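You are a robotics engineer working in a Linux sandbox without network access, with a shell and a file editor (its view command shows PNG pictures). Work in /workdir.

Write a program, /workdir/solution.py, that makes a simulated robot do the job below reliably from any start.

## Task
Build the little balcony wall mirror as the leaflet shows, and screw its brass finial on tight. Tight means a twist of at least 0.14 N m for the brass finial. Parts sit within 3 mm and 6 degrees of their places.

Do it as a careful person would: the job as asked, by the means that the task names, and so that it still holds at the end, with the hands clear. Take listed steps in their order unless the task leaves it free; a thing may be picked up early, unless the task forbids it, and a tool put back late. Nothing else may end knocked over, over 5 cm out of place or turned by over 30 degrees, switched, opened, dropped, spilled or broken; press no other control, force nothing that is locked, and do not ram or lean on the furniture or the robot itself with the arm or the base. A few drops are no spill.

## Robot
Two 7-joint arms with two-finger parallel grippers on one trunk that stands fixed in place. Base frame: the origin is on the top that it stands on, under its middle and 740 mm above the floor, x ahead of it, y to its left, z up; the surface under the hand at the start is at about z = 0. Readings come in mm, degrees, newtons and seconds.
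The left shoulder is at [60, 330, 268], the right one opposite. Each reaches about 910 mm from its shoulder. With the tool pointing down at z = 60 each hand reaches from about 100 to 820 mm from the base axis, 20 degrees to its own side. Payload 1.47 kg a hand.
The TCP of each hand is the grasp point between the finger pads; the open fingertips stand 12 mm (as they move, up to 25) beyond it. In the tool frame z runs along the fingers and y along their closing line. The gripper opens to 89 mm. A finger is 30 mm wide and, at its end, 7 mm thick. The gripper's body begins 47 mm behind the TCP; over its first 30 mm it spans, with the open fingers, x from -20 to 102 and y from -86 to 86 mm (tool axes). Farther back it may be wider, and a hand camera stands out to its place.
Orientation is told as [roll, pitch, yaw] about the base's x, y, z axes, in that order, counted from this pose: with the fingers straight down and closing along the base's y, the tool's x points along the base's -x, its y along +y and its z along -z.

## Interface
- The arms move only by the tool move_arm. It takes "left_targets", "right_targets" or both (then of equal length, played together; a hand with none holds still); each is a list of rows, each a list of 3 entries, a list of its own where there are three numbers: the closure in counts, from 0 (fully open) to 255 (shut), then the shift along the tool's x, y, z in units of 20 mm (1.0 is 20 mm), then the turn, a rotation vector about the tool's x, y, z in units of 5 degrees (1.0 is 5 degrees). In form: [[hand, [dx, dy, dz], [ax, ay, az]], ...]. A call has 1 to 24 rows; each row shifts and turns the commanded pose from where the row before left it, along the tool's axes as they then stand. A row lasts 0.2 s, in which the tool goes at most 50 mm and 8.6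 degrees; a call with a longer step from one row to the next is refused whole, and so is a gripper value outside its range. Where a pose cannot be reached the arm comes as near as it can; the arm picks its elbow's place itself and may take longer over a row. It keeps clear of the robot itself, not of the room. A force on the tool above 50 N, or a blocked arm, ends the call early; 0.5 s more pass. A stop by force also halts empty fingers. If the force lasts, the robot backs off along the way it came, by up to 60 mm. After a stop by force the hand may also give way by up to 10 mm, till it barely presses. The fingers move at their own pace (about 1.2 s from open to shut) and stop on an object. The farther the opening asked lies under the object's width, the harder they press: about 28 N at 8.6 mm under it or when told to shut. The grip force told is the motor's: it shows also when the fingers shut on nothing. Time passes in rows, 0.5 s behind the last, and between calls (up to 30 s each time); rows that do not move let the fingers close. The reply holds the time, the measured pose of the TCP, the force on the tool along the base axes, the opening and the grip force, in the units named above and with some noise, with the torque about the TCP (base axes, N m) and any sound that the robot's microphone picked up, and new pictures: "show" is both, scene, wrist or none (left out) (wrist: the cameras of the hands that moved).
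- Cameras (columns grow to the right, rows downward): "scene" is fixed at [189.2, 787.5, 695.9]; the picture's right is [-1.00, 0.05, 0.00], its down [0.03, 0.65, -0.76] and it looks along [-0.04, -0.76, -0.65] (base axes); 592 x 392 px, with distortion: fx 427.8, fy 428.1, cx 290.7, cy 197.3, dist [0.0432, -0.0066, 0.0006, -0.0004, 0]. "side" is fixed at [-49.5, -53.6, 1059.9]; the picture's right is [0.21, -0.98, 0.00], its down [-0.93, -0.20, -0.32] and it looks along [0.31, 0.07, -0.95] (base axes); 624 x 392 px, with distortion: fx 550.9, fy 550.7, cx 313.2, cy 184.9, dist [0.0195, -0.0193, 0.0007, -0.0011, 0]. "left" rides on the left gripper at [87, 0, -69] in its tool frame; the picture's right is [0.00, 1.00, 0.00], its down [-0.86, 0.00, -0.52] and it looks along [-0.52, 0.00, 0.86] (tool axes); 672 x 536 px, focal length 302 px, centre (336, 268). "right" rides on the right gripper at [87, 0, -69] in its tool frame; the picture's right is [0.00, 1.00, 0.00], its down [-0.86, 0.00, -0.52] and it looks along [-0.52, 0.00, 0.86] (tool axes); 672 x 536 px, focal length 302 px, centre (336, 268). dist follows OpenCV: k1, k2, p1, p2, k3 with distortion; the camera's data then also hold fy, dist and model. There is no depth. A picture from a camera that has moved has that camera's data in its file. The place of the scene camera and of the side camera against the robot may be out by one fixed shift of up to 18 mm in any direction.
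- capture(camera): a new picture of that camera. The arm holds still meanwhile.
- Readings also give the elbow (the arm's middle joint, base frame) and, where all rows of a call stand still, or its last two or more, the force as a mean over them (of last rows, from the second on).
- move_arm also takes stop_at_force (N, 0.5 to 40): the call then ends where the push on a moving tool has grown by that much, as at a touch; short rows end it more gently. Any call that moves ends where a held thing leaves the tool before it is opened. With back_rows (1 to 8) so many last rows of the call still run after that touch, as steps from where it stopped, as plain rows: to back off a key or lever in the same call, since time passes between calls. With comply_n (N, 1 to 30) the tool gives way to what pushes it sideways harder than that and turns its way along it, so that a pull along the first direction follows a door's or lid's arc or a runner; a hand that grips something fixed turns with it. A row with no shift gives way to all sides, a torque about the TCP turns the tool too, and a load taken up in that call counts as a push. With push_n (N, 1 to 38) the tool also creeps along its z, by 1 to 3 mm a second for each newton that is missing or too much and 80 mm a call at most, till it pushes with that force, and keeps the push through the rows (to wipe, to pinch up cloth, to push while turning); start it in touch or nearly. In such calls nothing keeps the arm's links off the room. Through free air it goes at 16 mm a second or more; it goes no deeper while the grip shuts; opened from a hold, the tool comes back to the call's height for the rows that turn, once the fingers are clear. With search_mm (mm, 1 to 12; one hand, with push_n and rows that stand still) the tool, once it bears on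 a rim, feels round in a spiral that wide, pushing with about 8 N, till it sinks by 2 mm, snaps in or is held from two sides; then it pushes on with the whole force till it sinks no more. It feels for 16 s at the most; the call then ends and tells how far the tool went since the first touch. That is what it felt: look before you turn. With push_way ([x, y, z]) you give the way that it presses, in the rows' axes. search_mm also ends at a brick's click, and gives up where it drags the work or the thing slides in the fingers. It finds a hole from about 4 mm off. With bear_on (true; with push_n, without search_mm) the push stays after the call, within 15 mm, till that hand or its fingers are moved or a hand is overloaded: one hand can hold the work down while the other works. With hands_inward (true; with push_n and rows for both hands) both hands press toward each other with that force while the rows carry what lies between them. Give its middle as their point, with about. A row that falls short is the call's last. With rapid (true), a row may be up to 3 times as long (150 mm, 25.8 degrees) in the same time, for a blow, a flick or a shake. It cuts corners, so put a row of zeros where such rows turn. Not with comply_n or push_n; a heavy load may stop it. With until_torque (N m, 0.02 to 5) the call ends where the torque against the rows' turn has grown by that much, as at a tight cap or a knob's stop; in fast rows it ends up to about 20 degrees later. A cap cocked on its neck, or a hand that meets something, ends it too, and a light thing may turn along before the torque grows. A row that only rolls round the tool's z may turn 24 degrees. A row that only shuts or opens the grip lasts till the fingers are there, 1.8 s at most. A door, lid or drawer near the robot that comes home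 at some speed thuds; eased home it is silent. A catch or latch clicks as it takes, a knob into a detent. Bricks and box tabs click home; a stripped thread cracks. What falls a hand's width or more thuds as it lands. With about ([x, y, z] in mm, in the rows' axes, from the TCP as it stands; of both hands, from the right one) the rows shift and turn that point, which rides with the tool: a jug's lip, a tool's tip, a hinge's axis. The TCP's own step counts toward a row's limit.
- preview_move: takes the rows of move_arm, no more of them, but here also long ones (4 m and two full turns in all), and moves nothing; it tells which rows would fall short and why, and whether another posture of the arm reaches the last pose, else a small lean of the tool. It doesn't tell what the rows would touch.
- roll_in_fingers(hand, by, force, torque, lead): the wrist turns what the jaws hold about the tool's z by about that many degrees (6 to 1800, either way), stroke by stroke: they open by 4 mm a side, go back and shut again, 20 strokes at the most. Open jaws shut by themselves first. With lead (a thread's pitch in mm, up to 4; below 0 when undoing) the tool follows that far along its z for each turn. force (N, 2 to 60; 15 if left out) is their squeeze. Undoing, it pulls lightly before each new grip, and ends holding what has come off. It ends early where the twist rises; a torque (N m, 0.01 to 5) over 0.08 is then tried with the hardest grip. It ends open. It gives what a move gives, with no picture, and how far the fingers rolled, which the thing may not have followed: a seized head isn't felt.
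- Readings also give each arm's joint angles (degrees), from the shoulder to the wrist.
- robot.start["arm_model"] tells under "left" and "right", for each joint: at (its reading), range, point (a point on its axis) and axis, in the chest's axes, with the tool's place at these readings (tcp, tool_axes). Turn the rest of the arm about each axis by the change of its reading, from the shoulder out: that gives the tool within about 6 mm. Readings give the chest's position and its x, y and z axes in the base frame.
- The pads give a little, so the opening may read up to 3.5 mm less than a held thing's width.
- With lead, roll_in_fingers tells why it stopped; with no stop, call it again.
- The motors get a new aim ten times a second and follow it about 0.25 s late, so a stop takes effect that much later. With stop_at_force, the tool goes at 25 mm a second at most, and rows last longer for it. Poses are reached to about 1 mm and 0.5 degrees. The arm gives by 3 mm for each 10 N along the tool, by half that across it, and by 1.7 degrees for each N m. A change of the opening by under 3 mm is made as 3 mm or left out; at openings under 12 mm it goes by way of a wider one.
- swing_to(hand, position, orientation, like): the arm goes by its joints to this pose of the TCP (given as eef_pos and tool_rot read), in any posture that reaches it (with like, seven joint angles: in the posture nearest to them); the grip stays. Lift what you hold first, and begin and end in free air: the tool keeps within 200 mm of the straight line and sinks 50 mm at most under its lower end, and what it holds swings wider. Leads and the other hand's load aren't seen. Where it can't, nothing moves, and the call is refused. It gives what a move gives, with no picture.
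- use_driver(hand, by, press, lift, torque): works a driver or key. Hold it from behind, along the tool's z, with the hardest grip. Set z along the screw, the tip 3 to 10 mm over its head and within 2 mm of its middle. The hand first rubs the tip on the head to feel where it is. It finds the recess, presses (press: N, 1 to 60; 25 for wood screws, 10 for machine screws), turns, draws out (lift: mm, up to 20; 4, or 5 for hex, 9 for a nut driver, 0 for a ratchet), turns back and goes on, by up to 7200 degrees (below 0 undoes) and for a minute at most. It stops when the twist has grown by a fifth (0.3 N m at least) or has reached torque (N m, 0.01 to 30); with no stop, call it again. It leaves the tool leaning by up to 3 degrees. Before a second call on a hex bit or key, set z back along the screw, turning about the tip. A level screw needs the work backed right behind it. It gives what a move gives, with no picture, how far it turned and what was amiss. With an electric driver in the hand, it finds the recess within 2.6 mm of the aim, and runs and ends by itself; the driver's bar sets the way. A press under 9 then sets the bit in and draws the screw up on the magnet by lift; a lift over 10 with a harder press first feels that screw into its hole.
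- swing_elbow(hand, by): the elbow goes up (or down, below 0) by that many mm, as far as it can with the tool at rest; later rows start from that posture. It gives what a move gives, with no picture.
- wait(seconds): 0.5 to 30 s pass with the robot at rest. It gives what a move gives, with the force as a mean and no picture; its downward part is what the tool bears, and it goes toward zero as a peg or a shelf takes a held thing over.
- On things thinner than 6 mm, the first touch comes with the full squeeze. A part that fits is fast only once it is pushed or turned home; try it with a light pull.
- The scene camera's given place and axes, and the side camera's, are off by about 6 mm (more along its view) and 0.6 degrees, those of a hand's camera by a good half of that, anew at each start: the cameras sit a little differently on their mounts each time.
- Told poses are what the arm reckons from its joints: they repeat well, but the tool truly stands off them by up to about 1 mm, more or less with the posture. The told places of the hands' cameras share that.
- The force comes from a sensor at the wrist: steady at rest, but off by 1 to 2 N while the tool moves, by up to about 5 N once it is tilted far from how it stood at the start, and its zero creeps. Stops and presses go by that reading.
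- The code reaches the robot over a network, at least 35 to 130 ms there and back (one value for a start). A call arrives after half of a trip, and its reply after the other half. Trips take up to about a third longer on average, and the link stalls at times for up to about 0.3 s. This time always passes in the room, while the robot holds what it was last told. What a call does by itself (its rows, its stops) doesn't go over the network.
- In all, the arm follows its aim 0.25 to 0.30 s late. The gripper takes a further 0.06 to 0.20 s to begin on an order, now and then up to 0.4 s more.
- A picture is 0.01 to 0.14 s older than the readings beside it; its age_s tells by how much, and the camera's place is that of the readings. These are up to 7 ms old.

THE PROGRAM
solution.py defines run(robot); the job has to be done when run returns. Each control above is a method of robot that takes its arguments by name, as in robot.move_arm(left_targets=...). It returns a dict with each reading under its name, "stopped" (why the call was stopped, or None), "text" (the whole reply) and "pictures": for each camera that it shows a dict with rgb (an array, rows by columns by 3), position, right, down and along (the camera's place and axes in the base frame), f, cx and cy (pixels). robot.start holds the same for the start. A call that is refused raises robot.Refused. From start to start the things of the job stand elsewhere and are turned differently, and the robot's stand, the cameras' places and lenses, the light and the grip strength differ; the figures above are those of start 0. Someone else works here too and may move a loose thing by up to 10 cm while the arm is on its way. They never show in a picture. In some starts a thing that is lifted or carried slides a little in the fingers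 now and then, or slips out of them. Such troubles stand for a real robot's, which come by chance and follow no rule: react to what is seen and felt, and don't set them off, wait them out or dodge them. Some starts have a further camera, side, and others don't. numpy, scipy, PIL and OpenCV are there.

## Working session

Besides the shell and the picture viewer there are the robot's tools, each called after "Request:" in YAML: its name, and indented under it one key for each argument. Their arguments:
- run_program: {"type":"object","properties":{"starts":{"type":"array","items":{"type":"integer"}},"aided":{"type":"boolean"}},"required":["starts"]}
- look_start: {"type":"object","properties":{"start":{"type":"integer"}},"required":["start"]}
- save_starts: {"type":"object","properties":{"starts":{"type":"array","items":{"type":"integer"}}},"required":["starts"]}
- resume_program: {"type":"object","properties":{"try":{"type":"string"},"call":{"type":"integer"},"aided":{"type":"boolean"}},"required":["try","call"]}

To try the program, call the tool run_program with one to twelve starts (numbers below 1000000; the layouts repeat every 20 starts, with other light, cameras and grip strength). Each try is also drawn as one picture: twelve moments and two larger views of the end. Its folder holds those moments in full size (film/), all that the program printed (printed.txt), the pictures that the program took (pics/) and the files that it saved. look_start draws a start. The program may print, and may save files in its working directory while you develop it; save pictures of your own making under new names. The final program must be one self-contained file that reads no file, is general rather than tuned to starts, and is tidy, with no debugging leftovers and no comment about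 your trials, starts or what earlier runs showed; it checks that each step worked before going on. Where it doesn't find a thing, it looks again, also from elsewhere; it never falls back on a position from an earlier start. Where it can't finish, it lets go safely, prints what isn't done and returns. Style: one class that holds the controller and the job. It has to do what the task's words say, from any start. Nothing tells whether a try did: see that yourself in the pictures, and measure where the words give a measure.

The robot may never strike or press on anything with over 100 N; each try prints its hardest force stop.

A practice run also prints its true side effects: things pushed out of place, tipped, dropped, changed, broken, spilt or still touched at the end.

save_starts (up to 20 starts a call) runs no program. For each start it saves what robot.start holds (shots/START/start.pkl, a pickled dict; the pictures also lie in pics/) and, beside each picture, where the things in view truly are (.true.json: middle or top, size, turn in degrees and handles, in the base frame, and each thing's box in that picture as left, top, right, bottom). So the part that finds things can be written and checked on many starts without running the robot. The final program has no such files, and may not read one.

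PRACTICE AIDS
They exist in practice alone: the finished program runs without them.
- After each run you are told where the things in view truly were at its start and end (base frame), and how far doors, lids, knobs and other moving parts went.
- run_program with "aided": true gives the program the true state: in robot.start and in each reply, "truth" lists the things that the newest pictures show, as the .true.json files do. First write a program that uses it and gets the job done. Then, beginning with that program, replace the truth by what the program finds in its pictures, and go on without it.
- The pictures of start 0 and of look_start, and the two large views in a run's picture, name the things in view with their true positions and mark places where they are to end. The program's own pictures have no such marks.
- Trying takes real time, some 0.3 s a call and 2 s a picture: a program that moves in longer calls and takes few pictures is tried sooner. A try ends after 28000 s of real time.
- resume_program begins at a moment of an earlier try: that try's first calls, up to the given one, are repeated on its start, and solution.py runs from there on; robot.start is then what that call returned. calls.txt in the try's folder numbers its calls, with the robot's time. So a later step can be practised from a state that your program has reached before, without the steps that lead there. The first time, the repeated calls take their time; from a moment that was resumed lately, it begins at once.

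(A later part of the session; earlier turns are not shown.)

```bash
cd /workdir && cat src/10_geometry.py src/20_shapes.py src/30_vision.py
```

```text
"""Builds the balcony wall mirror: short railings, long railing, pillars, canopy, dome, finial.

Lengths are in mm and angles in degrees. A pose is a 4 x 4 matrix in the base frame.
Every thing is found by fitting its shape to the pictures of the hand cameras.
"""
import contextlib
import functools
import itertools
from types import SimpleNamespace as Record

import cv2
import numpy as np
from scipy.optimize import least_squares
from scipy.spatial.transform import Rotation

inverse = np.linalg.inv
norm = np.linalg.norm
UP = np.array([0.0, 0.0, 1.0])


# ---------------------------------------------------------------- poses

def frame(place=(0, 0, 0), roll=0.0, pitch=0.0, yaw=0.0):
    pose = np.eye(4)
    pose[:3, :3] = Rotation.from_euler("xyz", [roll, pitch, yaw], degrees=True).as_matrix()
    pose[:3, 3] = place
    return pose


def pose_of(place, axes):
    pose = frame(place)
    pose[:3, :3] = Rotation.from_matrix(np.transpose(axes)).as_matrix()
    return pose


def twist(vector):
    """The pose given by a shift and a rotation vector."""
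    pose = np.eye(4)
    pose[:3, :3] = cv2.Rodrigues(np.radians(np.asarray(vector[3:6], float)))[0]
    pose[:3, 3] = vector[:3]
    return pose


def untwist(pose):
    return np.r_[pose[:3, 3], Rotation.from_matrix(pose[:3, :3]).as_rotvec(degrees=True)]


def shifted(pose, shift):
    """The pose moved along the base's axes."""
    pose = pose.copy()
    pose[:3, 3] += shift
    return pose


def spun(pose, centre, angle):
    """The pose turned clockwise about the upright through the centre."""
    return frame(centre, yaw=-angle) @ shifted(pose, -centre)


def between(start, goal, share):
    pose = start @ twist(untwist(inverse(start) @ goal) * [0, 0, 0, share, share, share])
    return shifted(pose, share * (goal[:3, 3] - start[:3, 3]))


def line(start, goal):
    """Poses about every 20 mm along the straight way."""
    return [between(start, goal, share) for share in np.linspace(0, 1, int(apart(start, goal)[0] / 20) + 4)]


def apart(one, other):
    """Distance and angle between two poses."""
    step = untwist(inverse(one) @ other)
    return norm(step[:3]), norm(step[3:])


def carry(pose, points):
    return np.asarray(points, float) @ pose[:3, :3].T + pose[:3, 3]


def bearing(vector):
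    return np.degrees(np.arctan2(vector[1], vector[0]))


def wrapped(angle):
    return (angle + 180) % 360 - 180


def tilt_of(pose):
    return np.degrees(np.arccos(np.clip(pose[2, 2], -1, 1)))


def heading_of(tool):
    return bearing(tool[:3, 1]) - 90


FINGERS_DOWN = np.diag([-1.0, 1.0, -1.0, 1.0])


def tool_pose(place, heading, lean=0.0):
    """The hand camera looks toward the heading; a lean above 0 raises the camera's side."""
    return frame(place, 0, lean, heading) @ FINGERS_DOWN


# ---------------------------------------------------------------- shapes

BLUE, PINK, RED, YELLOW, BRASS, WHITE = range(6)

# Kinds of edges. Beyond a hollow one it is darker; those at its ends tell one railing from another.
PLAIN, HOLLOW, END = range(3)


def solid(x, y, z, rounding=0.0):
    """A box by its three spans (a lone number is a span about 0), its upright corners rounded."""
    spans = np.array([(-s, s) if np.isscalar(s) else sorted(s) for s in (x, y, z)], float)
    return Record(low=spans[:, 0], high=spans[:, 1], rounding=rounding)


def rod(radius, z, x=0.0, y=0.0):
    return solid((x - radius, x + radius), (y - radius, y + radius), z, radius)


def edge(start, end, normal, colour, kind=PLAIN, spacing=3.0):
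    """Samples of a sharp edge, as rows of point, direction, face normal, colour and kind.

    Seen from outside, the face lies to the left of the edge.
    """
    start, end = np.array(start, float), np.array(end, float)
    length = norm(end - start)
    count = max(2, round(length / spacing))
    return [np.r_[start + (end - start) * (i + 0.5) / count, (end - start) / length, normal, colour, kind]
            for i in range(count)]


def rectangle(x, y, z, colour, inset=1.0, spacing=3.0):
    """The four edges of a level face, short of its corners."""
    (x0, x1), (y0, y1) = x, y
    sides = [((x0 + inset, y0), (x1 - inset, y0)), ((x1, y0 + inset), (x1, y1 - inset)),
             ((x1 - inset, y1), (x0 + inset, y1)), ((x0, y1 - inset), (x0, y0 + inset))]
    return [row for a, b in sides for row in edge((*a, z), (*b, z), UP, colour, spacing=spacing)]


def circle(radius, z, colour, face, x=0.0, y=0.0, count=16):
    """A round edge of a "top" or "bottom" face, of a "hole", or of the wall "above" or "below" it."""
    rows = []
    for angle in np.linspace(0, 2 * np.pi, count, endpoint=False):
        out = np.array([np.cos(angle), np.sin(angle), 0])
        normal, way = {"top": (UP, 1), "hole": (UP, -1), "bottom": (-UP, -1),
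                       "above": (out, 1), "below": (out, -1)}[face]
        kind = HOLLOW if face == "hole" else PLAIN
        rows.append(np.r_[(x, y, z) + radius * out, way * np.cross(UP, out), normal, colour, kind])
    return rows


def flank(profile, colour, spacing=2.0):
    """Samples of a turned surface, as rows of radius, height, radial and axial normal and colour."""
    rows = []
    for a, b in zip(np.array(profile, float), np.array(profile[1:], float)):
        length = norm(b - a)
        count = max(1, round(length / spacing))
        rows += [np.r_[a + (b - a) * (i + 0.5) / count, (b - a)[::-1] * (1, -1) / length, colour]
                 for i in range(count)]
    return rows


def surface(solids, spacing):
    """Points all over the solids."""
    clouds = []
    for box in solids:
        grids = [np.linspace(a, b, int((b - a) / spacing) + 2) for a, b in zip(box.low, box.high)]
        points = np.stack(np.meshgrid(*grids), -1).reshape(-1, 3)
        points = points[((points == box.low) | (points == box.high)).any(1)]
        core = np.clip(points[:, :2], box.low[:2] + box.rounding, box.high[:2] - box.rounding)
        out = points[:, :2] - core
        points[:, :2] = core + out * np.minimum(1, box.rounding / (norm(out, axis=1, keepdims=True) + 1e-9))
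        clouds.append(points)
    return np.vstack(clouds)


def turned(profile):
    angles = np.linspace(0, 2 * np.pi, 16, endpoint=False)
    return np.array([(r * np.cos(a), r * np.sin(a), z) for r, z in profile for a in angles])


def shape(colour, solids, edges, flanks=(), hull=None, period=360):
    """Solids block sight and motion, the hull spans what shows the colour, the look repeats by the period.

    Riders are other shapes, each with its pose on this one.
    """
    hull = surface(solids, 400.0) if hull is None else hull
    return Record(colour=colour, solids=solids, edges=np.array(edges), flanks=np.array(flanks).reshape(-1, 5),
                  hull=hull, middle=(hull.min(0) + hull.max(0)) / 2, points=surface(solids, 10.0), period=period,
                  riders=[])


def sill_shape():
    """The origin is on the table under the stud; the wall stands on the side of +y."""
    rows = rectangle((-85, 85), (-58, 36), 18, BLUE, inset=5, spacing=4.5)
    rows += rectangle((-72, 72), (26.2, 34), 118, BLUE, spacing=6)
    rows += edge((-12, 25, 118), (-12, -9, 118), UP, BLUE) + edge((12, -9, 118), (12, 25, 118), UP, BLUE)
    rows += edge((-11, -9.9, 118), (11, -9.9, 118), UP, BLUE)
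    for s in (-1, 1):
        low, high = (22, 114)[::s]
        rows += edge((s * 72, 26.2, low), (s * 72, 26.2, high), (0, -1, 0), BLUE, spacing=6)
        rows += edge((s * 72, 34, low), (s * 72, 34, high), (s, 0, 0), BLUE, spacing=6)
        rows += edge((-s * 60, -40 + s * 3.35, 18), (s * 60, -40 + s * 3.35, 18), UP, BLUE, HOLLOW)
        rows += edge((s * 78.4, -40 + s * 2, 18), (s * 78.4, -40 - s * 2, 18), UP, BLUE, HOLLOW)
        rows += circle(3.8, 18, BLUE, "hole", s * 46, -18, 12)
        for x in (-66, 66):
            front, back = (19, -35)[::s]
            rows += edge((x + s * 3.3, front, 18), (x + s * 3.3, back, 18), UP, BLUE, HOLLOW)
            rows += edge((x - s * 2, -16 + s * 36.3, 18), (x + s * 2, -16 + s * 36.3, 18), UP, BLUE, HOLLOW)
    body = [solid(85, (-58, 36), (0, 18), 4), solid(72, (26.2, 34), (18, 118)), solid(12, (-9.9, 26.2), (108, 118))]
    return shape(BLUE, body + [rod(3, (118, 176))], rows, flank([(3, 142), (3, 174)], BRASS), surface(body, 400.0))


def railing_shape(half, notches, depth, period):
    """The origin is under the middle; the notches are open at the top, or at the bottom."""
    ends = np.sort(np.r_[-half, half, np.add(notches, 4.7), np.add(notches, -4.7)]).reshape(-1, 2)
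    tops, feet = (ends, [(-half, half)]) if depth[1] > 19 else ([(-half, half)], ends)
    rows = []
    for span in tops:
        rows += rectangle(span, (-3, 3), 38, PINK, inset=0.8, spacing=2)
    for s in (-1, 1):
        for a, b in feet:
            a, b = (b - 1, a + 1)[::s]
            rows += edge((a, s * 3, 0), (b, s * 3, 0), (0, s, 0), PINK)
        for a, b in tops:
            a, b = (a + 1, b - 1)[::s]
            rows += edge((a, s * 3, 38), (b, s * 3, 38), (0, s, 0), PINK)
        rows += edge((s * half, -2 * s, 0), (s * half, 2 * s, 0), (s, 0, 0), PINK, spacing=0.6)
        rows += edge((s * half, -2 * s, 38), (s * half, 2 * s, 38), UP, PINK, spacing=0.8)
        for side in (-1, 1):
            low, high = (1, 37)[::s * side]
            rows += edge((s * half, side * 3, low), (s * half, side * 3, high), (s, 0, 0), PINK)
            rows += edge((s * half, side * 3, high), (s * half, side * 3, low), (0, side, 0), PINK)
            low, high = (depth[0] + 2, depth[1] - 2)[::s * side]
            for x in np.subtract(notches, s * 3.4):
                rows += edge((x, side * 3, high), (x, side * 3, low), (0, side, 0), PINK, spacing=1.5)
    posts = np.sort(np.r_[-half, half, np.add(notches, 3.4), np.add(notches, -3.4)]).reshape(-1, 2)
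    rail = solid(half, 3, (0, 19) if depth[1] > 19 else (19, 38))
    rows = [np.r_[row[:10], END] if abs(row[4]) > 0.5 else row for row in rows]
    return shape(PINK, [solid(span, 3, depth) for span in posts] + [rail], rows, period=period)


def pillar_shape():
    """The origin is at the end of the lower tenon."""
    flanks = flank([(8.5, 10), (8.5, 18)], YELLOW, 1.0) + flank([(8.5, 100), (8.5, 108)], YELLOW, 1.0)
    flanks += flank([(6.8, 34), (6.8, 84)], YELLOW, 4.0)
    rows = circle(8.5, 9, YELLOW, "above", count=24) + circle(8.5, 109, YELLOW, "top", count=24)
    rows += circle(8.5, 109, YELLOW, "below") + circle(8.5, 9, YELLOW, "bottom")
    for z in (51, 67):
        rows += circle(7.0, z - 1.1, YELLOW, "below") + circle(7.0, z + 1.1, YELLOW, "above")
    solids = [rod(3.5, (0, 118)), rod(6.7, (9, 109)), rod(8.5, (9, 19)), rod(8.5, (99, 109))]
    return shape(YELLOW, solids, rows, flanks, turned([(8, 9), (8, 109)]), period=0)


def canopy_shape():
    """The origin is under the stud's hole; the pillars' holes lie on the side of -y."""
    rows = rectangle((-80, 80), (-50, 36), 10, RED, inset=5) + rectangle((-27, 27), (-27, 27), 22, YELLOW, spacing=2)
    rows += circle(3.35, 22, YELLOW, "hole")
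    for s in (-1, 1):
        rows += [np.r_[row[:10], PLAIN] for row in circle(4.4, 10, RED, "hole", s * 46, -18)]
    plate = solid(80, (-50, 36), (0, 10), 4)
    return shape(RED, [plate, solid(27, 27, (10, 22))], rows, hull=surface([plate], 400.0))


def dome_shape():
    """The origin is under the hole."""
    angles = np.radians(np.arange(3, 76, 3))
    profile = list(zip(24.8 * np.cos(angles), 8.8 + 19.6 * np.sin(angles)))
    rows = circle(3.35, 26.9, WHITE, "hole") + circle(24.8, 11, WHITE, "above", count=48)
    rows += circle(24.9, 10.5, WHITE, "top", count=48)
    solids = [rod(24.2, (4, 10.5)), rod(18, (0, 22)), rod(8, (0, 26))]
    return shape(WHITE, solids, rows, flank(profile, WHITE, 0.5), turned(profile + [(18, 0)]), period=0)


def finial_shape():
    """The origin is under the hole."""
    profile = [(10.1, 0.6), (10.1, 13.2), (4.3, 17.5), (7, 21.5), (1, 32)]
    flanks = flank(profile[:2], BRASS, 0.8) + flank([(6.7, 22), (1.5, 31.1)], BRASS, 0.8)
    rows = circle(10.1, 0.1, BRASS, "above", count=32) + circle(10.1, 0.1, BRASS, "bottom", count=20)
    rows += circle(10.1, 13.6, BRASS, "top", count=32) + circle(7, 21.5, BRASS, "bottom", count=12)
    solids = [rod(10.1, (0, 13.6)), rod(4.3, (13, 26)), rod(1, (26, 32))]
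    return shape(BRASS, solids, rows, flanks, turned(profile), period=0)


def tray_shape(x, y, pegs=()):
    rims = [solid(x, (s * (y - 5), s * y), (0, 13)) for s in (-1, 1)]
    rims += [solid((s * (x - 5), s * x), y, (0, 13)) for s in (-1, 1)]
    rows = rectangle((-x, x), (-y, y), 13, WHITE, inset=14, spacing=6)
    return shape(WHITE, [solid(x, y, (0, 5))] + rims + [rod(2.5, (0, 12), *peg) for peg in pegs], rows, period=180)


def leaflet_shape():
    """The origin is in the middle of the lower edge, with z out of the printed face."""
    corners = [(-210, 190, 0), (-210, 0, 0), (210, 0, 0), (210, 190, 0)]
    rows = [row for a, b in zip(corners, corners[1:]) for row in edge(a, b, UP, WHITE, spacing=6)]
    return shape(WHITE, [solid(210, (0, 313), (-100, 0))], rows, hull=surface([solid(210, (0, 313), 1)], 400.0))


SHAPES = {
    "leaflet": leaflet_shape(),
    "railing tray": tray_shape(105, 90),
    "canopy tray": tray_shape(105, 100, [(55, -62), (-55, 62)]),
    "sill": sill_shape(),
    "canopy": canopy_shape(),
    "long railing": railing_shape(78, [-66, 66], (0, 19), 180),
    "short railing": railing_shape(36, [-24], (19, 38), 360),
    "pillar": pillar_shape(),
    "dome": dome_shape(),
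    "finial": finial_shape(),
}
TRAYS = ("railing tray", "canopy tray")
RAILINGS = ("long railing", "short railing")
PAIRS = ("short railing", "pillar")

# Kinds that may be taken for each other are sorted out together; earlier families mask the later ones.
FAMILIES = [("leaflet",), ("sill",), TRAYS, ("canopy",), RAILINGS, ("pillar",), ("dome",), ("finial",)]

# The ways in which a thing can rest on a floor at z = 0.
POSTURES = {kind: [frame()] for kind in SHAPES}
POSTURES["leaflet"] = [frame(roll=58)]
POSTURES["pillar"] = [frame((0, 0, 2)), frame((0, 0, 8.5), pitch=90)]
POSTURES["finial"] += [frame((0, 0, 10.1), pitch=90), frame((0, 0, 14.4), pitch=112)]
POSTURES["long railing"] += [frame((0, 0, 3), roll=90)]
POSTURES["short railing"] += [frame((0, 0, 3), roll=90), frame((0, 0, 3), roll=-90)]


def with_riders(model, riders):
    hull = np.vstack([model.hull] + [carry(seat, rider.hull) for seat, rider in riders])
    return Record(**{**vars(model), "riders": riders, "hull": hull})


@functools.lru_cache(maxsize=None)
def likenesses(kind):
    """The turns about its own z after which a thing looks the same."""
    return [frame(yaw=angle) for angle in range(0, 360, SHAPES[kind].period or 15)]


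def fingertip(gap):
    """How far the fingertips stand beyond the TCP."""
    return np.sqrt(55.0 ** 2 - (gap / 2 - 8.9) ** 2) - 30.0


def gripper_solids(gap):
    """Fingers, links and the front of the body, then the rest of the hand, in the tool's frame."""
    tip, half = fingertip(gap), gap / 2
< truncated lines 348-406 >
...ck([
        ramp(-warm - deep, 0.25, 0.55),
        ramp(warm, 0.27, 0.47) * ramp(-deep, -0.05, 0.1),
        ramp(warm, 0.5, 0.75) * ramp(0.3 - np.abs(deep - 0.15), -0.1, 0.05),
        ramp(deep, 0.55, 0.85) * ramp(-warm, -0.75, -0.55),
        ramp(deep, 0.4, 0.62) * ramp(-warm, -0.9, -0.7),
        ramp(-np.abs(warm + deep), -0.29, -0.17) * ramp(light, 3.8, 4.2),
    ], -1)


def project(view, points):
    local = carry(inverse(view.camera), points)
    return local[:, :2] / np.maximum(local[:, 2:], 1.0) * view.focal + view.centre


def ground(view, pixel, height):
    """The point at that height which the pixel shows."""
    ray = (pixel - view.centre) / view.focal @ view.camera[:3, :2].T + view.camera[:3, 2]
    return view.camera[:3, 3] + ray * (height - view.camera[2, 3]) / np.minimum(ray[..., 2:], -0.05)


def contour(model, eye):
    """The edge points that face the eye, their outward normals across the line of sight, colours, kinds."""
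    points, along, normals = model.edges[:, 0:3], model.edges[:, 3:6], model.edges[:, 6:9]
    sight = eye - points
    sight /= norm(sight, axis=1, keepdims=True)
    across = np.cross(along, sight)
    facing = ((normals * sight).sum(1) > 0.1) & (norm(across, axis=1) > 0.2)
    rows = [np.c_[points, across, model.edges[:, 9:]][facing]]
    radius, height, radial, axial, colour = model.flanks.T
    cosine = (radius - axial * (eye[2] - height) / radial) / max(norm(eye[:2]), 1e-6)
    for side in (-1, 1):
        angle = np.arctan2(eye[1], eye[0]) + side * np.arccos(np.clip(cosine, -1, 1))
        out = np.c_[np.cos(angle), np.sin(angle)]
        rows.append(np.c_[out * radius[:, None], height, out * radial[:, None], axial, colour,
                          np.full_like(colour, PLAIN)][np.abs(cosine) < 1])
    rows = np.vstack(rows)
    return rows[~hidden(eye, rows[:, :3], model.solids, -0.3)]


def in_sight(view, points, blockers, margin):
    free = np.ones(len(points), bool)
    for place, solids in blockers:
        back = inverse(place)
        free &= ~hidden(carry(back, view.camera[:3, 3]), carry(back, points), solids, margin)
    return free


def visible_contour(view, model, pose, blockers):
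    """The contour in the base frame, without what lies outside the picture or behind the blockers."""
    members, parts = [(pose, model)] + [(pose @ seat, rider) for seat, rider in model.riders], []
    for place, member in members:
        rows = contour(member, carry(inverse(place), view.camera[:3, 3]))
        rows[:, :3], rows[:, 3:6] = carry(place, rows[:, :3]), rows[:, 3:6] @ place[:3, :3].T
        others = [(other, body.solids) for other, body in members if other is not place]
        parts.append(rows[in_sight(view, rows[:, :3], others, 0.3)])
    rows = np.vstack(parts)
    pixels = project(view, rows[:, :3])
    keep = ((pixels > 3) & (pixels < np.array(view.image.shape[1::-1]) - (4, 38))).all(1)
    keep &= in_sight(view, rows[:, :3], blockers, 1.0)
    return rows[keep], keep.mean() if len(keep) else 0.0


def find_edges(view, pixels, normals, colours, kinds, reach):
    """Along each normal: the offset, in its lengths, of the likeliest edge, and how clear it is (0 to 1)."""
    width = int(np.clip(round(reach * 0.8), 5, 8))
    steps = np.arange(-2 * reach - width - 1, 2 * reach + width + 1.1) / 2
    lines = 0
    for aside in (-0.8, 0.8):
        spots = (pixels[:, None] + steps[None, :, None] * normals[:, None]
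                 + aside * (normals[:, ::-1] * (-1, 1))[:, None]).astype(np.float32)
        lines = lines + cv2.remap(view.image, spots[..., 0], spots[..., 1], cv2.INTER_CUBIC,
                                  borderMode=cv2.BORDER_REPLICATE) / 2
    every = np.arange(len(pixels))
    inner = np.arange(width + 1, len(steps) - width - 1)
    slope = np.pad(norm(lines[:, 2:] - lines[:, :-2], axis=2), ((0, 0), (1, 1)))

    def sides(values):
        return (sum(values[:, inner - k] for k in range(2, width + 1)) / (width - 1),
                sum(values[:, inner + k] for k in range(2, width + 1)) / (width - 1))

    own, beyond = sides(likeness(lines)[every, :, colours.astype(int)])
    light, light_beyond = sides(lines.mean(2) + 15)
    sharp = ramp(slope[:, inner] / (light + light_beyond), 0.01, 0.06)
    score = np.where(kinds[:, None] == HOLLOW, ramp(1 - light_beyond / light, 0.02, 0.3) * (0.3 + 0.7 * own),
                     np.maximum(own - beyond, 0.55 * own)) * sharp
    score *= (slope[:, inner] >= slope[:, inner - 1]) & (slope[:, inner] > slope[:, inner + 1])
    strength = slope[:, inner] / (slope[:, inner].max(1, keepdims=True) + 1e-6)
    best = (score * (0.1 + 0.9 * strength) * np.exp(-0.5 * (steps[inner] / (0.8 * reach)) ** 2)).argmax(1)
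    before, peak, after = (slope[every, inner[best] + k] for k in (-1, 0, 1))
    fine = np.clip(0.25 * (before - after) / np.minimum(before - 2 * peak + after, -1e-6), -0.25, 0.25)
    return steps[inner[best]] + fine, score[every, best]


def fit(view, model, guess, pivot, spread, blockers=(), reaches=(8, 5, 3, 2, 2)):
    """Draws the model onto the picture's edges.

    The pose may differ from the guess by about the spread: three shifts and three turns, in the pivot's frame.
    Blur and glare swell or shrink a whole outline a little, which is fitted along.
    The result tells the pose, the share of its contour in sight, the share and number of points that match,
    and how well each point at an end does.
    """
    change, local, firmness = np.zeros(7), inverse(pivot) @ guess, 1 / np.square((*spread, 0.3))
    to_camera = inverse(view.camera) @ pivot
    result = nothing = Record(pose=guess, seen=0.0, match=0.0, hits=0.0, ends=np.zeros(0), change=change)
    for reach in reaches:
        pose = pivot @ twist(change) @ local
        rows, seen = visible_contour(view, model, pose, blockers)
        if len(rows) < 12:
            return nothing
        pixels = project(view, rows[:, :3])
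        normals = (rows[:, 3:6] @ view.camera[:3, :3])[:, :2]
        normals /= norm(normals, axis=1, keepdims=True)
        stride = np.maximum(1, view.focal / 1.7 / carry(inverse(view.camera), rows[:, :3])[:, 2])
        offsets, scores = find_edges(view, pixels, normals * stride[:, None], rows[:, 6], rows[:, 7], reach)
        planes = np.c_[normals, -(((pixels - view.centre) * normals).sum(1) + offsets * stride) / view.focal]
        fixed = carry(local @ inverse(pose), rows[:, :3])
        for _ in range(4):
            points = carry(twist(change), fixed)
            in_camera = carry(to_camera, points)
            scale = view.focal / in_camera[:, 2] / stride
            misses = (planes * in_camera).sum(1) * scale + change[6] / stride
            pushes = planes @ to_camera[:3, :3] * scale[:, None]
            slopes = np.c_[pushes, np.radians(np.cross(points - change[:3], pushes)), 1 / stride]
            weights = ramp(scores, 0.1, 0.5) / (1 + (misses / (0.2 * reach)) ** 2) / (0.3 * reach) ** 2
            change = change - np.linalg.solve(slopes.T @ (slopes * weights[:, None]) + np.diag(firmness),
                                              slopes.T @ (weights * misses) + firmness * change)
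        good = ramp(scores, 0.1, 0.3) * ramp(-np.abs(misses), -1.2, -0.6)
        pose = pivot @ twist(change) @ local
        spin = untwist(inverse(guess) @ pose)[5] if model.period == 0 else 0
        result = Record(pose=pose @ frame(yaw=-spin), seen=seen, match=good.mean(), hits=good.sum(),
                        ends=good[rows[:, 7] == END], change=change)
    return result


def silhouette(view, obstacles):
    """Which pixels the solids cover."""
    mask = np.zeros(view.image.shape[:2], np.uint8)
    for pose, solids in obstacles:
        for box in solids:
            points = carry(pose, surface([box], max(box.high - box.low) / 4))
            points = points[carry(inverse(view.camera), points)[:, 2] > 25]
            if len(points):
                cv2.fillConvexPoly(mask, cv2.convexHull(project(view, points).round().astype(np.int32)), 1)
    return cv2.dilate(mask, np.ones((5, 5))) > 0


def evidence_of(view, kind, model, covered):
    """For each pixel, from -1 to 1, how much it speaks for the kind; 0 where that cannot be told."""
    colours = likeness(view.image)
    share = colours[..., [model.colour] + [rider.colour for _, rider in model.riders if rider.colour != WHITE]].max(2)
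    if kind == "dome":
        light = hues(view.image)[2]
        share = share * ramp(light - cv2.GaussianBlur(light, (0, 0), 18), -0.2, 0.2)
    elif model.colour == WHITE:
        share = colours.max(2)
    elif kind in ("sill", "canopy"):
        width = int(70 * view.focal / max(view.camera[2, 3], 150)) | 1
        share = cv2.morphologyEx(cv2.medianBlur(np.float32(share), 5), cv2.MORPH_CLOSE, np.ones((width, width)))
    evidence = np.where(covered, 0, 2 * share - 1).astype(np.float32)
    evidence[-36:] = 0
    return evidence


def best_cover(view, model, rests, evidence, seed, slack):
    """Lays the model's outline over the evidence near the seed; gives the best contrast (up to 1) and pose."""
    outlines = []
    for rest in rests:
        middle = carry(rest, model.middle)
        corners = project(view, carry(shifted(rest, ground(view, seed, middle[2]) - middle), model.hull))
        outlines.append(cv2.convexHull((corners - seed).astype(np.float32))[:, 0])
    span = min(max(np.abs(corners).max() for corners in outlines), 500)
    zoom = min(1.0, 36 / span)
    half, play = int(span * zoom) + 6, int(slack * span * zoom) + 2
    warp = np.c_[np.eye(2) * zoom, half + play - seed * zoom]
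    patch = cv2.warpAffine(cv2.blur(evidence, (int(1 / zoom) | 1,) * 2), warp, (2 * (half + play) + 1,) * 2)
    best = (-1.0, None, None)
    for rest, corners in zip(rests, outlines):
        stencil = np.zeros((2 * half + 1,) * 2, np.uint8)
        cv2.fillConvexPoly(stencil, ((corners * zoom + half) * 16).round().astype(np.int32), 1, cv2.LINE_8, 4)
        ring = cv2.dilate(stencil, np.ones((7, 7))) - stencil
        weights = np.float32(stencil / max(stencil.sum(), 1) - ring / max(ring.sum(), 1)) / 2
        _, score, _, place = cv2.minMaxLoc(cv2.matchTemplate(patch, weights, cv2.TM_CCORR))
        if score > best[0]:
            best = (score, rest, seed + (np.array(place) - play) / zoom)
    score, rest, pixel = best
    middle = carry(rest, model.middle)
    return score, shifted(rest, ground(view, pixel, middle[2]) - middle), pixel


def sightings(view, kind, model, postures, covered, blockers):
    """The places where the picture seems to show a thing of this kind, the likeliest first."""
    evidence = evidence_of(view, kind, model, covered)
    size = np.sort(np.ptp(model.hull, axis=0))[1:] * view.focal / max(view.camera[2, 3], 100)
    width = int(size[0] * 0.6) | 1
    density = cv2.blur(np.maximum(evidence, 0), (width, width))
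    density *= in_workspace(ground(view, np.indices(density.shape[::-1]).T, carry(postures[0], model.middle)[2]))
    found = []
    for _ in range(8):
        _, peak, _, seed = cv2.minMaxLoc(density)
        if peak < 0.1:
            break
        cv2.circle(density, seed, int(size[0] * 0.7), 0, -1)
        seed = np.array(seed, float)
        for posture in postures:
            turns = [0] if model.period == 0 and tilt_of(posture) < 1 else range(0, 360, 10)
            score, pose, pixel = best_cover(view, model, [frame(yaw=a) @ posture for a in turns], evidence, seed, 0.8)
            for turns in (range(-15, 16, 3), range(-3, 4)) if score > 0.2 else ():
                score, pose, pixel = best_cover(view, model, [frame(yaw=a) @ pose for a in turns], evidence, pixel, 0.2)
            if score < 0.3 or not in_workspace(pose[:3, 3]):
                continue
            taken = cv2.convexHull(project(view, carry(pose, model.hull)).astype(np.int32))
            cv2.polylines(cv2.fillConvexPoly(density, taken, 0), [taken], True, 0, width)
            middle = frame(carry(pose, model.middle))
            for half_turn in (0, 180) if model.period == 360 and kind != "leaflet" else (0,):
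                guess = middle @ frame(yaw=half_turn) @ inverse(middle) @ pose
                result = fit(view, model, guess, middle, (8, 8, 3, 1, 1, 5), blockers, (6, 4, 3, 2, 2))
                result.score = score
                found.append(result)
    return sorted(found, key=lambda result: -result.score - result.match)


def in_workspace(points):
    return (points[..., 0] > -40) & (points[..., 0] < 660) & (np.abs(points[..., 1]) < 720)


def table_end(view):
    """How far to the right the picture shows the wooden top without a break; the wall stands behind that."""
    rows = np.arange(-600, -800, -10)
    points = np.array([(x, y, 0) for y in rows for x in range(160, 441, 20)], float)
    pixels = project(view, points).astype(int)
    inside = pixels.clip(0, np.array(view.image.shape[1::-1]) - (1, 37))
    warm, deep, _ = hues(cv2.blur(view.image, (3, 3))[inside[:, 1], inside[:, 0]])
    wood = (inside == pixels).all(1) & (np.abs(warm + deep - 0.43) < 0.13)
    return rows[0] - 10 * int(np.cumprod(wood.reshape(len(rows), -1).sum(1) > 3).sum())


def detail(view, kind, pose):
    """How many pixels across the thing shows."""
    size = np.ptp(SHAPES[kind].hull, axis=0).prod() ** (1 / 3)
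    return size * view.focal / norm(carry(pose, SHAPES[kind].middle) - view.camera[:3, 3])


def overlap(one, other):
    """Whether two resting things claim the same ground."""
    prints = []
    for thing in (one, other):
        corners = carry(thing.pose, SHAPES[thing.kind].hull)[:, :2]
        corners = corners[:, None] + 4 * np.array([(1, 0), (0, 1), (-1, 0), (0, -1)])
        prints.append(cv2.convexHull(np.float32(corners).reshape(-1, 2)))
    return cv2.intersectConvexConvex(*prints)[0] > 0.25 * min(map(cv2.contourArea, prints))


def distinct(things):
    """The things, less each that is just another fit of a more trusted one."""
    kept = []
    for thing in sorted(things, key=lambda thing: -thing.trust):
        twins = (other.pose @ turn for other in kept if other.kind == thing.kind for turn in likenesses(thing.kind))
        if all(max(np.divide(apart(thing.pose, twin), (4, 12))) > 1 for twin in twins):
            kept.append(thing)
    return kept


def best_company(candidates, wanted):
    """The set of things with the most merit that do not overlap and has no more of a kind than wanted."""
    options = []
    for kind, count in wanted.items():
        own = sorted((thing for thing in candidates if thing.kind == kind), key=lambda thing: -thing.merit)[:8]
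        options.append([group for size in range(count + 1) for group in itertools.combinations(own, size)])
    companies = sorted((sum(groups, ()) for groups in itertools.product(*options)),
                       key=lambda company: -sum(thing.merit + 0.01 for thing in company))
    return next(company for company in companies
                if not any(overlap(*pair) for pair in itertools.combinations(company, 2)))
```

```bash
cd /workdir && cat src/35_arms.py src/38_plan.py src/40_core.py
```

```text
# ---------------------------------------------------------------- arms

SIDES = {"left": 1, "right": -1}
OTHER = {"left": "right", "right": "left"}


def arm_chain(start, hand):
    """The arm's joints and tool at the start, in the base frame."""
    model, chest = start["arm_model"][hand], pose_of(start["chest position"], start["chest axes"])
    tool = pose_of(model["tcp"], model["tool_axes"])
    axes = np.array(model["axis"]) @ chest[:3, :3].T
    return Record(at=np.array(model["at"]), limits=np.array(model["range"]), points=carry(chest, model["point"]),
                  axes=axes / norm(axes, axis=1, keepdims=True), tool=chest @ tool, side=SIDES[hand])


def arm_at(arm, angles):
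    """The tool's pose, and each joint's point and axis."""
    turn, shift, points, axes = np.eye(3), np.zeros(3), [], []
    for point, axis, angle in zip(arm.points, arm.axes, np.radians(angles - arm.at)):
        points.append(turn @ point + shift)
        axes.append(turn @ axis)
        turn = turn @ cv2.Rodrigues(axis * angle)[0]
        shift = points[-1] - turn @ point
    pose = np.eye(4)
    pose[:3, :3], pose[:3, 3] = turn, shift
    return pose @ arm.tool, np.array(points), np.array(axes)


def joints_for(arm, pose, near=None):
    """Joint angles that reach the pose well inside their ranges, or None: elbow up, unless near others."""
    if near is not None:
        return solve_joints(arm, pose, near, 0)
    way = bearing(carry(pose, (0, 0, -200)) - arm.points[0])
    roll = 180 - arm.side * (way - bearing(pose[:3, 1]) + 90)
    for swing in (0, -1, 1):
        seed = [-arm.side * way + 45 * swing, -17, -30 * swing, 120, 50 * swing, 75, wrapped(roll - 60 * swing)]
        angles = solve_joints(arm, pose, seed, 20)
        if angles is not None and arm_at(arm, angles)[1][3, 2] > 330:
            return angles
    return None


def descent(arm, pose, height):
    """The joint angles at the pose after coming down to it from that height, or None."""
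    angles = joints_for(arm, shifted(pose, UP * height))
    for share in (0.5, 0.0):
        angles = None if angles is None else joints_for(arm, shifted(pose, UP * height * share), angles)
    return angles


def roll_left(arm, pose):
    """How far the last joint alone can turn the tool on clockwise from this pose."""
    angles, way = joints_for(arm, pose), np.sign(arm.axes[6] @ arm.tool[:3, 2])
    return 0.0 if angles is None else ((arm.limits[6] - angles[6]) * way).max()


def solve_joints(arm, pose, seed, relaxing):
    """For the first so many steps the spare freedom straightens the arm and draws it from its limits."""
    low, high = (arm.limits + (5, -5)).T
    angles = np.array(seed, float)
    for step in range(40):
        tool, points, axes = arm_at(arm, angles)
        miss = np.r_[(pose[:3, 3] - tool[:3, 3]) / 300, cv2.Rodrigues(pose[:3, :3] @ tool[:3, :3].T)[0].ravel()]
        if step >= relaxing and norm(miss) < 1e-3:
            return angles
        slopes = np.vstack([np.cross(axes, tool[:3, 3] - points).T / 300, axes.T])
        ease = (np.clip(angles, low + 15, high - 15) - angles - angles * (0, 0, 0.1, 0, 0.1, 0, 0)) * (step < relaxing)
        free = np.ones(7)
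        for _ in range(2):
            solver = (slopes * free).T @ inverse(slopes * free @ slopes.T + 1e-3 * np.eye(6))
            change = np.degrees(solver @ miss) + ease * free - solver @ slopes @ (ease * free)
            free = 1.0 * ((angles > low) | (change > 0)) * ((angles < high) | (change < 0))
            if free.all():
                break
        angles = np.clip(angles + change * 25 / max(25, np.abs(change).max()), low, high)
    return None


def limbs(arm, angles):
    """Upper arm and forearm as obstacles."""
    points = arm_at(arm, angles)[1]
    obstacles = []
    for a, b in (points[[1, 3]], points[[3, 5]]):
        slope = np.degrees(np.arccos((b - a)[2] / norm(b - a)))
        obstacles.append((frame(a, 0, slope, bearing(b - a)), [rod(65, (-50, norm(b - a) + 50))]))
    return obstacles


@functools.lru_cache(maxsize=None)
def hand_cloud(gap):
    """Points all over the hand, each with the room that it wants: fingers may pass closer than the rest."""
    near, rest = gripper_solids(gap)
    fingers, body = surface(near[1:], 5.0), surface(near[:1] + rest, 12.0)
    return np.vstack([fingers, body]), np.r_[np.zeros(len(fingers)), np.full(len(body), 3.0)]


def clearance(points, margins, obstacles, enough=40.0):
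    """The least room between the points, less their margins, and the obstacles: pairs of pose and solids."""
    least, widest, columns = enough, np.max(margins), np.ascontiguousarray(points.T)
    for pose, solids in obstacles:
        local = (pose[:3, :3].T @ (columns - pose[:3, 3:])).T
        low, high = local.min(0), local.max(0)
        for box in solids:
            if np.maximum(box.low - high, low - box.high).max() < least + widest:
                least = min(least, (distance(local, box) - margins).min())
    return least


# ---------------------------------------------------------------- grasps and steps

# A part may slide in the fingers, so this is the cost of each mm by which they take it less deep than they might.
SHALLOW = 3


def grasp(width, contact, heading, lean, bite, aside=0.0, cost=0.0, roll=0.0):
    """The tool's pose in a part's frame. The fingertips pass the contact point by the bite."""
    tool = frame(contact, roll, lean, heading) @ FINGERS_DOWN @ frame((-aside, 0, bite - fingertip(width)))
    return Record(tool=tool, width=width, cost=cost + abs(lean) / 15)


def railing_grasps(places, headings):
    return [grasp(6, (x, 0, 30), heading, lean, 9, cost=abs(x) / 25)
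            for x in places for heading in headings for lean in (0, -10, 10, -15, 15, -20, 20, -25, 25, -35, 35)]


def round_grasps(width, height, bites, leans):
    """Leaning fingers take the part near their lower corner."""
    return [grasp(width, (0, 0, height), 0, lean, bite, -np.sign(lean) * aside, SHALLOW * (bites[0] - bite) + aside / 5)
            for lean in leans for bite in bites for aside in ((0, 5, 10) if lean else (0,))]


GRASPS = {
    "short railing": railing_grasps((0, -10, -16, -19, -22, -25), (0, 180)),
    "long railing": railing_grasps((0, -20, 20, -32, 32, -43, 43), (0,)),
    "pillar": [grasp(17, (0, 0, 104), 0, lean, 16 if abs(lean) < 30 else 7) for lean in range(-30, 91, 10)],
    "canopy": [grasp(54, (0, 0, 16), heading, 0, 4.5, cost=cost)
               for heading, cost in ((90, 0), (270, 1), (0, 3), (180, 3))],
    "dome": round_grasps(50, 8, (5, 3.5), range(-30, 41, 10)) + [grasp(50, (0, 0, 8), 0, 0, -2, cost=20)],
    "finial": round_grasps(20, 7, (5,), (0,)),
}

# On its stud the finial is held higher, so that the fingertips do not rub on the dome.
FINIAL_GRIP = grasp(20, (0, 0, 7), 0, 0, 3)

# Grasps that serve only to bring a part to a better place: across the finial at any angle, or by its ends.
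SPARE_GRASPS = {
    **GRASPS,
    "finial": [grasp(20, (0, 0, 7), 0, lean, bite, aside, SHALLOW * (7.5 - bite))
               for lean in range(-135, 136, 15) for aside in (0, -10, 10) for bite in (7.5, 5.5, 3.5)]
    + [grasp(32, (0, 0, 16), 0, 0, bite, aside, 8 + SHALLOW * (7.5 - bite), roll)
       for aside in (0, -10, 10) for roll in (-90, 90) for bite in (7.5, 4.5)],
}

# The angles by which a part may have swung between the pads.
SWINGS = range(-90, 91, 10)

# The most that the hand can lean near the table.
STEEPEST = 62

# Let go with less than this tilt, a part comes to stand on the table.
STANDS = {"short railing": 3, "long railing": 3, "pillar": 2, "canopy": 3, "dome": 15, "finial": 31}

# What it costs to put a part down lying, and to let it topple.
LYING, TOPPLING = 10, 25

# The lead of the finial's thread, the twist in N m from which it counts as tight, and the longest turn in one grip.
PITCH, TIGHT, STROKE = 1.0, 0.14, 220

# In the leaflet's order: the part, its seat in the sill's frame, and how far above the seat it first meets it.
STEPS = [Record(kind=kind, seat=seat, entry=entry, hand=hand) for kind, seat, entry, hand in (
    ("short railing", frame((-66, -16, 11), yaw=90), 7, "left"),
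    ("short railing", frame((66, -16, 11), yaw=90), 7, "left"),
    ("long railing", frame((0, -40, 11)), 38, "left"),
    ("pillar", frame((-46, -18, 9)), 9, "left"),
    ("pillar", frame((46, -18, 9)), 9, "left"),
    ("canopy", frame((0, 0, 118)), 58, "right"),
    ("dome", frame((0, 0, 140)), 36, "right"),
    ("finial", frame((0, 0, 167.3)), 8.3, "right"),
)]

# A railing enters corner first: its slope, and how far short of the slot's end that corner is aimed.
WEDGES = {"short railing": (3.5, 1.5), "long railing": (1.6, 0.7)}


def is_tight(finial):
    """The twist reads too low at rest, so the turn made since it first read as tight counts toward the margin."""
    return finial.twist + finial.beyond / 1500 >= TIGHT + 0.07


def wedge(kind, hold):
    """The tool's move that tips a held part about the corner which is to enter first, and the way to that corner."""
    end = np.sign(inverse(hold)[0, 3]) if SHAPES[kind].period == 180 else -1
    corner = hold @ frame((end * SHAPES[kind].hull[:, 0].max(), 0, 0))
    return corner @ frame(pitch=end * WEDGES.get(kind, (0, 0))[0]) @ inverse(corner), end


def best_of(options, count=None):
    """The first so many options, sorted by cost."""
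    return sorted(itertools.islice(options, count), key=lambda option: option.cost)


def cheapest_first(options, work_out, slack):
    """Yields what the options work out to, which costs more than they do, in order of cost give or take the slack."""
    ready = []
    for option in best_of(options):
        while ready and ready[0].cost < option.cost + slack:
            yield ready.pop(0)
        ready = best_of(ready + work_out(option))
    yield from ready


# Where to try beside a rim, nearest first. The camera judges best across its view, so most hops go along it.
HOPS = sorted(((0.45 * i + 0.225 * (j % 2), 0.4 * j, 0) for i in range(-5, 6) for j in range(-3, 4)),
              key=lambda hop: np.hypot(hop[0], 1.6 * hop[1]))[1:50]

# Where the right hand looks from, as place, heading and lean; the left hand takes the mirror images.
LOOKOUTS = [((260, -220, 400), 0, 0), ((360, -200, 370), 180, 10), ((190, -230, 300), 135, 25),
            ((340, -450, 370), 180, 10), ((380, 0, 400), 180, 10), ((300, -400, 380), 90, 10),
            ((330, -100, 380), -90, 10), ((200, 0, 420), -30, 0)]


def lookout(hand, number):
    (x, y, z), heading, lean = LOOKOUTS[number]
    return tool_pose((x, -SIDES[hand] * y, z), -SIDES[hand] * heading, lean)


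def viewpoint(target, reach, heading, lean):
    """The tool's pose that shows the target from that far, just in front of the fingers."""
    tool = tool_pose((0, 0, 0), heading, lean)
    return shifted(tool, target - carry(tool, np.add((87, 0, -69), np.multiply(reach, (-0.39, 0, 0.92)))))


# ---------------------------------------------------------------- the job

TABLE, BACK_WALL = solid(1500, 1500, (-100, 0)), solid((690, 900), 1500, (0, 900))
UNSEEN = [solid((120, 700), 900, (0, 180)), solid((470, 700), 900, (0, 270))]
TRUNK = [rod(50, (0, 75)), solid((-68, 78), 33, (75, 120)), solid((-60, 25), 25, (0, 900))]
COLUMN = [rod(64, (0, 25)), rod(52, (0, 200)), rod(72, (200, 345))]

# Each hand keeps this far from the other arm's shoulder; its TCP and its load keep farther off by so much.
BERTH = [rod(122, (205, 330)), rod(100, (170, 365))]
TCP_BERTH, LOAD_BERTH = 52, 28

# Shares of a contour that match the picture: enough to confirm a thing that is known to be there,
# to believe in a thing, and to stop looking for a better one.
GLIMPSED, TRUSTED, SURE = 0.3, 0.5, 0.7
FOUND = 1.05

# From how many pixels across a picture may overrule an earlier one.
CLOSE = {"canopy": 65, "long railing": 32, "short railing": 25, "pillar": 32, "dome": 32, "finial": 25}


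class MirrorBuilder:
    """Moves both arms, keeps track of the things on the table and builds the mirror."""

    def __init__(self, robot):
        self.robot = robot
        self.readings = dict(robot.start)
        self.arms = {hand: arm_chain(robot.start, hand) for hand in SIDES}
        self.mounts = {hand: None for hand in SIDES}
        self.closures = {hand: 0 for hand in SIDES}
        self.casts = {hand: [] for hand in SIDES}
        self.out_of_reach = {hand: [] for hand in SIDES}
        self.aim = None
        self.table_end = int(min(-600, carry(self.tool("right"), hand_cloud(89)[0])[:, 1].min() - 30))
        self.things = []
        self.memory = []
        self.upset = {"finial"}
        self.steps_done = 0

    # ------------------------------------------------------------ readings and plain moves

    def call(self, control, **arguments):
        reply = getattr(self.robot, control)(**arguments)
        self.readings.update(reply)
        return reply

    def tool(self, hand):
        return frame(self.readings[hand + "_eef_pos"], *self.readings[hand + "_tool_rot"]) @ FINGERS_DOWN

    def angles(self, hand):
        return np.array(self.readings[hand + "_joint angles"], float)

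    def gap(self, hand):
        return min(max(self.readings[hand + "_finger_gap"], 0.0), 89.0)

    def row(self, hand, start, goal):
        step = untwist(inverse(start) @ goal)
        return [self.closures[hand], (step[:3] / 20).tolist(), (step[3:] / 5).tolist()]

    def rows(self, hand, goal, step, turn=8.0):
        start = self.tool(hand)
        length, angle = apart(start, goal)
        count = int(max(length / step, angle / turn) + 1)
        poses = [between(start, goal, i / count) for i in range(count + 1)]
        return [self.row(hand, a, b) for a, b in zip(poses, poses[1:])]

    def play(self, hand, rows, **options):
        """Tells whether all rows ran."""
        for first in range(0, len(rows), 24):
            reply = self.call("move_arm", **{hand + "_targets": rows[first:first + 24]}, **options)
            if "out of reach" in reply["text"]:
                raise self.dead_end(hand, "falls short")
            if reply["stopped"]:
                return False
        return True

    def move(self, hand, goal, step=25.0, **options):
        """Goes straight to the goal. After a push the arm's own aim may be off, so it gets a second go."""
        for _ in range(2):
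            if self.play(hand, self.rows(hand, goal, step), **options) and apart(self.tool(hand), goal)[0] < 3:
                return
            if self.readings["stopped"]:
                break
        raise self.dead_end(hand, "is stopped on its way")

    def dead_end(self, hand, what):
        """The setback of not getting there; the pose that the hand was bound for is not tried again."""
        self.out_of_reach[hand].append((self.aim, 8))
        return RuntimeError(f"the {hand} hand {what}")

    def barred(self, hand, tool):
        return any(max(apart(tool, pose)) < radius for pose, radius in self.out_of_reach[hand])

    def set_gap(self, hand, gap):
        self.closures[hand] = int(np.clip(round(255 * (1 - gap / 88.9)), 0, 255))
        self.play(hand, [[self.closures[hand], [0, 0, 0], [0, 0, 0]]])

    # ------------------------------------------------------------ room to move

    def load(self, hand):
        return next((thing for thing in self.things if thing.carrier == hand), None)

    def stand(self):
        return [(np.eye(4), TRUNK)] + [(frame(arm.points[0] * (1, 1, 0)), COLUMN) for arm in self.arms.values()]

    def robot_parts(self, hand):
        """The stand and the other arm."""
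        other = OTHER[hand]
        gripper = self.tool(other), sum(gripper_solids(self.gap(other)), [])
        return self.stand() + [gripper] + limbs(self.arms[other], self.angles(other))

    def solids_of(self, things):
        return [(self.place_of(thing), SHAPES[thing.kind].solids) for thing in things]

    def berth(self, hand):
        return [(frame(self.arms[OTHER[hand]].points[0] * (1, 1, 0)), BERTH)]

    def room(self, margin=0.0):
        """The table and the walls, and until the leaflet is found all the space that things may take up."""
        solids = [TABLE, BACK_WALL, solid(1500, (-1500, self.table_end), (0, 900))]
        return [(frame((-margin, margin, 0)), solids if self.loose("leaflet") else solids + UNSEEN)]

    def scenery(self, without=None):
        return self.solids_of(thing for thing in self.things if thing is not without and thing.carrier not in SIDES)

    def obstacles(self, hand, without=None):
        """What is in the hand's way once the other arm is parked."""
        return self.room(25) + self.scenery(without) + self.berth(hand) + self.stand()

    def arm_room(self, hand, angles):
        """How far forearm and wrist keep from the room and the things in it."""
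        points = arm_at(self.arms[hand], angles)[1]
        return clearance(np.linspace(points[3], points[5], 12), 60.0, self.room() + self.scenery())

    def place_of(self, thing):
        """A thing's pose is kept in the frame of its carrier: a hand, the sill or none."""
        if thing.carrier in SIDES:
            return self.tool(thing.carrier) @ thing.pose
        return self.sill.pose @ thing.pose if thing.carrier else thing.pose

    def loose(self, kind):
        return [thing for thing in self.things if thing.kind == kind and thing.carrier is None]

    @property
    def sill(self):
        return self.loose("sill")[0]

    def free(self, hand, tools, room, robot_room=3.0, walls=True):
        """Whether the hand and its load have that room from the scenery, and from the robot, at all these poses."""
        points, margins = hand_cloud(round(self.gap(hand)))
        load = self.load(hand)
        held = carry(load.pose, SHAPES[load.kind].points) if load else np.zeros((0, 3))
        body = np.vstack([points, held]), np.pad(margins, (0, len(held)))
        tips = np.vstack([(0, 0, 0), held]), np.r_[TCP_BERTH, np.full(len(held), LOAD_BERTH)]
        demands = ((*tips, self.berth(hand), robot_room), (*body, self.scenery() + walls * self.room(), room),
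                   (*body, self.berth(hand) + self.robot_parts(hand), robot_room))
        return all(clearance(carry(tool, cloud), extra, obstacles, least + 1) > least
                   for first in (2, 0, 1, 3) for tool in tools[first::4] for cloud, extra, obstacles, least in demands)

    def gate(self, hand, pose, angles, height, ahead):
        """The pose raised to that height and moved ahead (below 0: toward the shoulder), if the line to it is free."""
        arm = self.arms[hand]
        way = 0 if ahead > 0 else bearing(pose[:3, 3] - arm.points[0])
        gate = shifted(pose, carry(frame(yaw=way), (ahead, 0, max(0, height - pose[2, 3]))))
        joints = joints_for(arm, gate, angles)
        if joints is not None and joints_for(arm, pose, joints) is not None:
            if self.free(hand, line(pose, gate)[1:], 10 if ahead else -20, -3, walls=False):
                return Record(pose=gate, joints=joints)
        return None

    def route(self, hand, goal, lowest):
        """The lowest height at which the arm can swing over all that is in the way, and the swing's two ends."""
        start = self.tool(hand)
        leave = functools.lru_cache(None)(functools.partial(self.gate, hand, start, self.angles(hand)))
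        arrive = functools.lru_cache(None)(functools.partial(self.gate, hand, goal, None))
        heights, aheads = range(max(lowest, int(min(start[2, 3], goal[2, 3]))), 600, 25), (0, 60, 130, -80, -180)
        ways = sorted(itertools.product(heights, aheads, aheads), key=lambda way: np.abs(way) @ (1, 3, 3))
        for height, out, back in ways:
            first, last = leave(height, out), arrive(height, back)
            if first and last:
                sweep = np.linspace(first.joints, last.joints, int(np.abs(last.joints - first.joints).max() / 4) + 8)
                if self.free(hand, [arm_at(self.arms[hand], angles)[0] for angles in sweep], 20):
                    rooms = [self.arm_room(hand, angles) for angles in sweep]
                    if min(rooms) > min(rooms[0], rooms[-1], 15) - 5:
                        return height, first, last
        raise self.dead_end(hand, "finds no free way")

    def travel(self, hand, aim, offset=(0, 0, 0)):
        """Goes to the aim, or that far off it: straight if that is near; else rises, swings across and comes down."""
        self.aim, goal = aim, shifted(aim, offset)
        length, angle = apart(self.tool(hand), goal)
        if length < 150 and angle < 35 and joints_for(self.arms[hand], goal, self.angles(hand)) is not None:
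            if self.free(hand, line(self.tool(hand), goal), 10):
                return self.move(hand, goal)
        height = -50
        for _ in range(4):
            height, first, last = self.route(hand, goal, height + 50)
            if apart(self.tool(hand), first.pose)[0] > 2:
                self.move(hand, first.pose)
            if self.swing(hand, self.angles(hand), last.joints, last.pose):
                return self.move(hand, goal) if apart(last.pose, goal)[0] > 2 else None
        raise self.dead_end(hand, "is refused every way")

    def swing(self, hand, first, last, goal, splits=2):
        """Goes by the joints, and tells whether it got there.

        The robot would leave a wide arc for a way of its own, so that is gone in halves, as is a refused swing.
        """
        middle = (first + last) / 2
        start, *arc, end = (arm_at(self.arms[hand], angles)[0] for angles in np.linspace(first, last, 9))
        chord = np.linspace(start[:3, 3], end[:3, 3], 50)
        if all(norm(chord - pose[:3, 3], axis=1).min() < 120 and pose[2, 3] > chord[:, 2].min() - 30 for pose in arc):
            turn = Rotation.from_matrix((goal @ FINGERS_DOWN)[:3, :3]).as_euler("xyz", degrees=True)
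            try:
                if self.call("swing_to", hand=hand, position=goal[:3, 3].tolist(), orientation=turn.tolist(),
                             like=last.tolist())["stopped"]:
                    raise self.dead_end(hand, "is stopped on its way")
                return True
            except self.robot.Refused:
                splits -= 1
        return (splits >= 0 and self.swing(hand, first, middle, arc[3], splits)
                and self.swing(hand, middle, last, goal, splits))

    def park(self, hand):
        goal = tool_pose((400, max(SIDES[hand] * 560, self.table_end + 140), 480), 180)
        if apart(self.tool(hand), goal)[0] > 10:
            self.travel(hand, goal)
```

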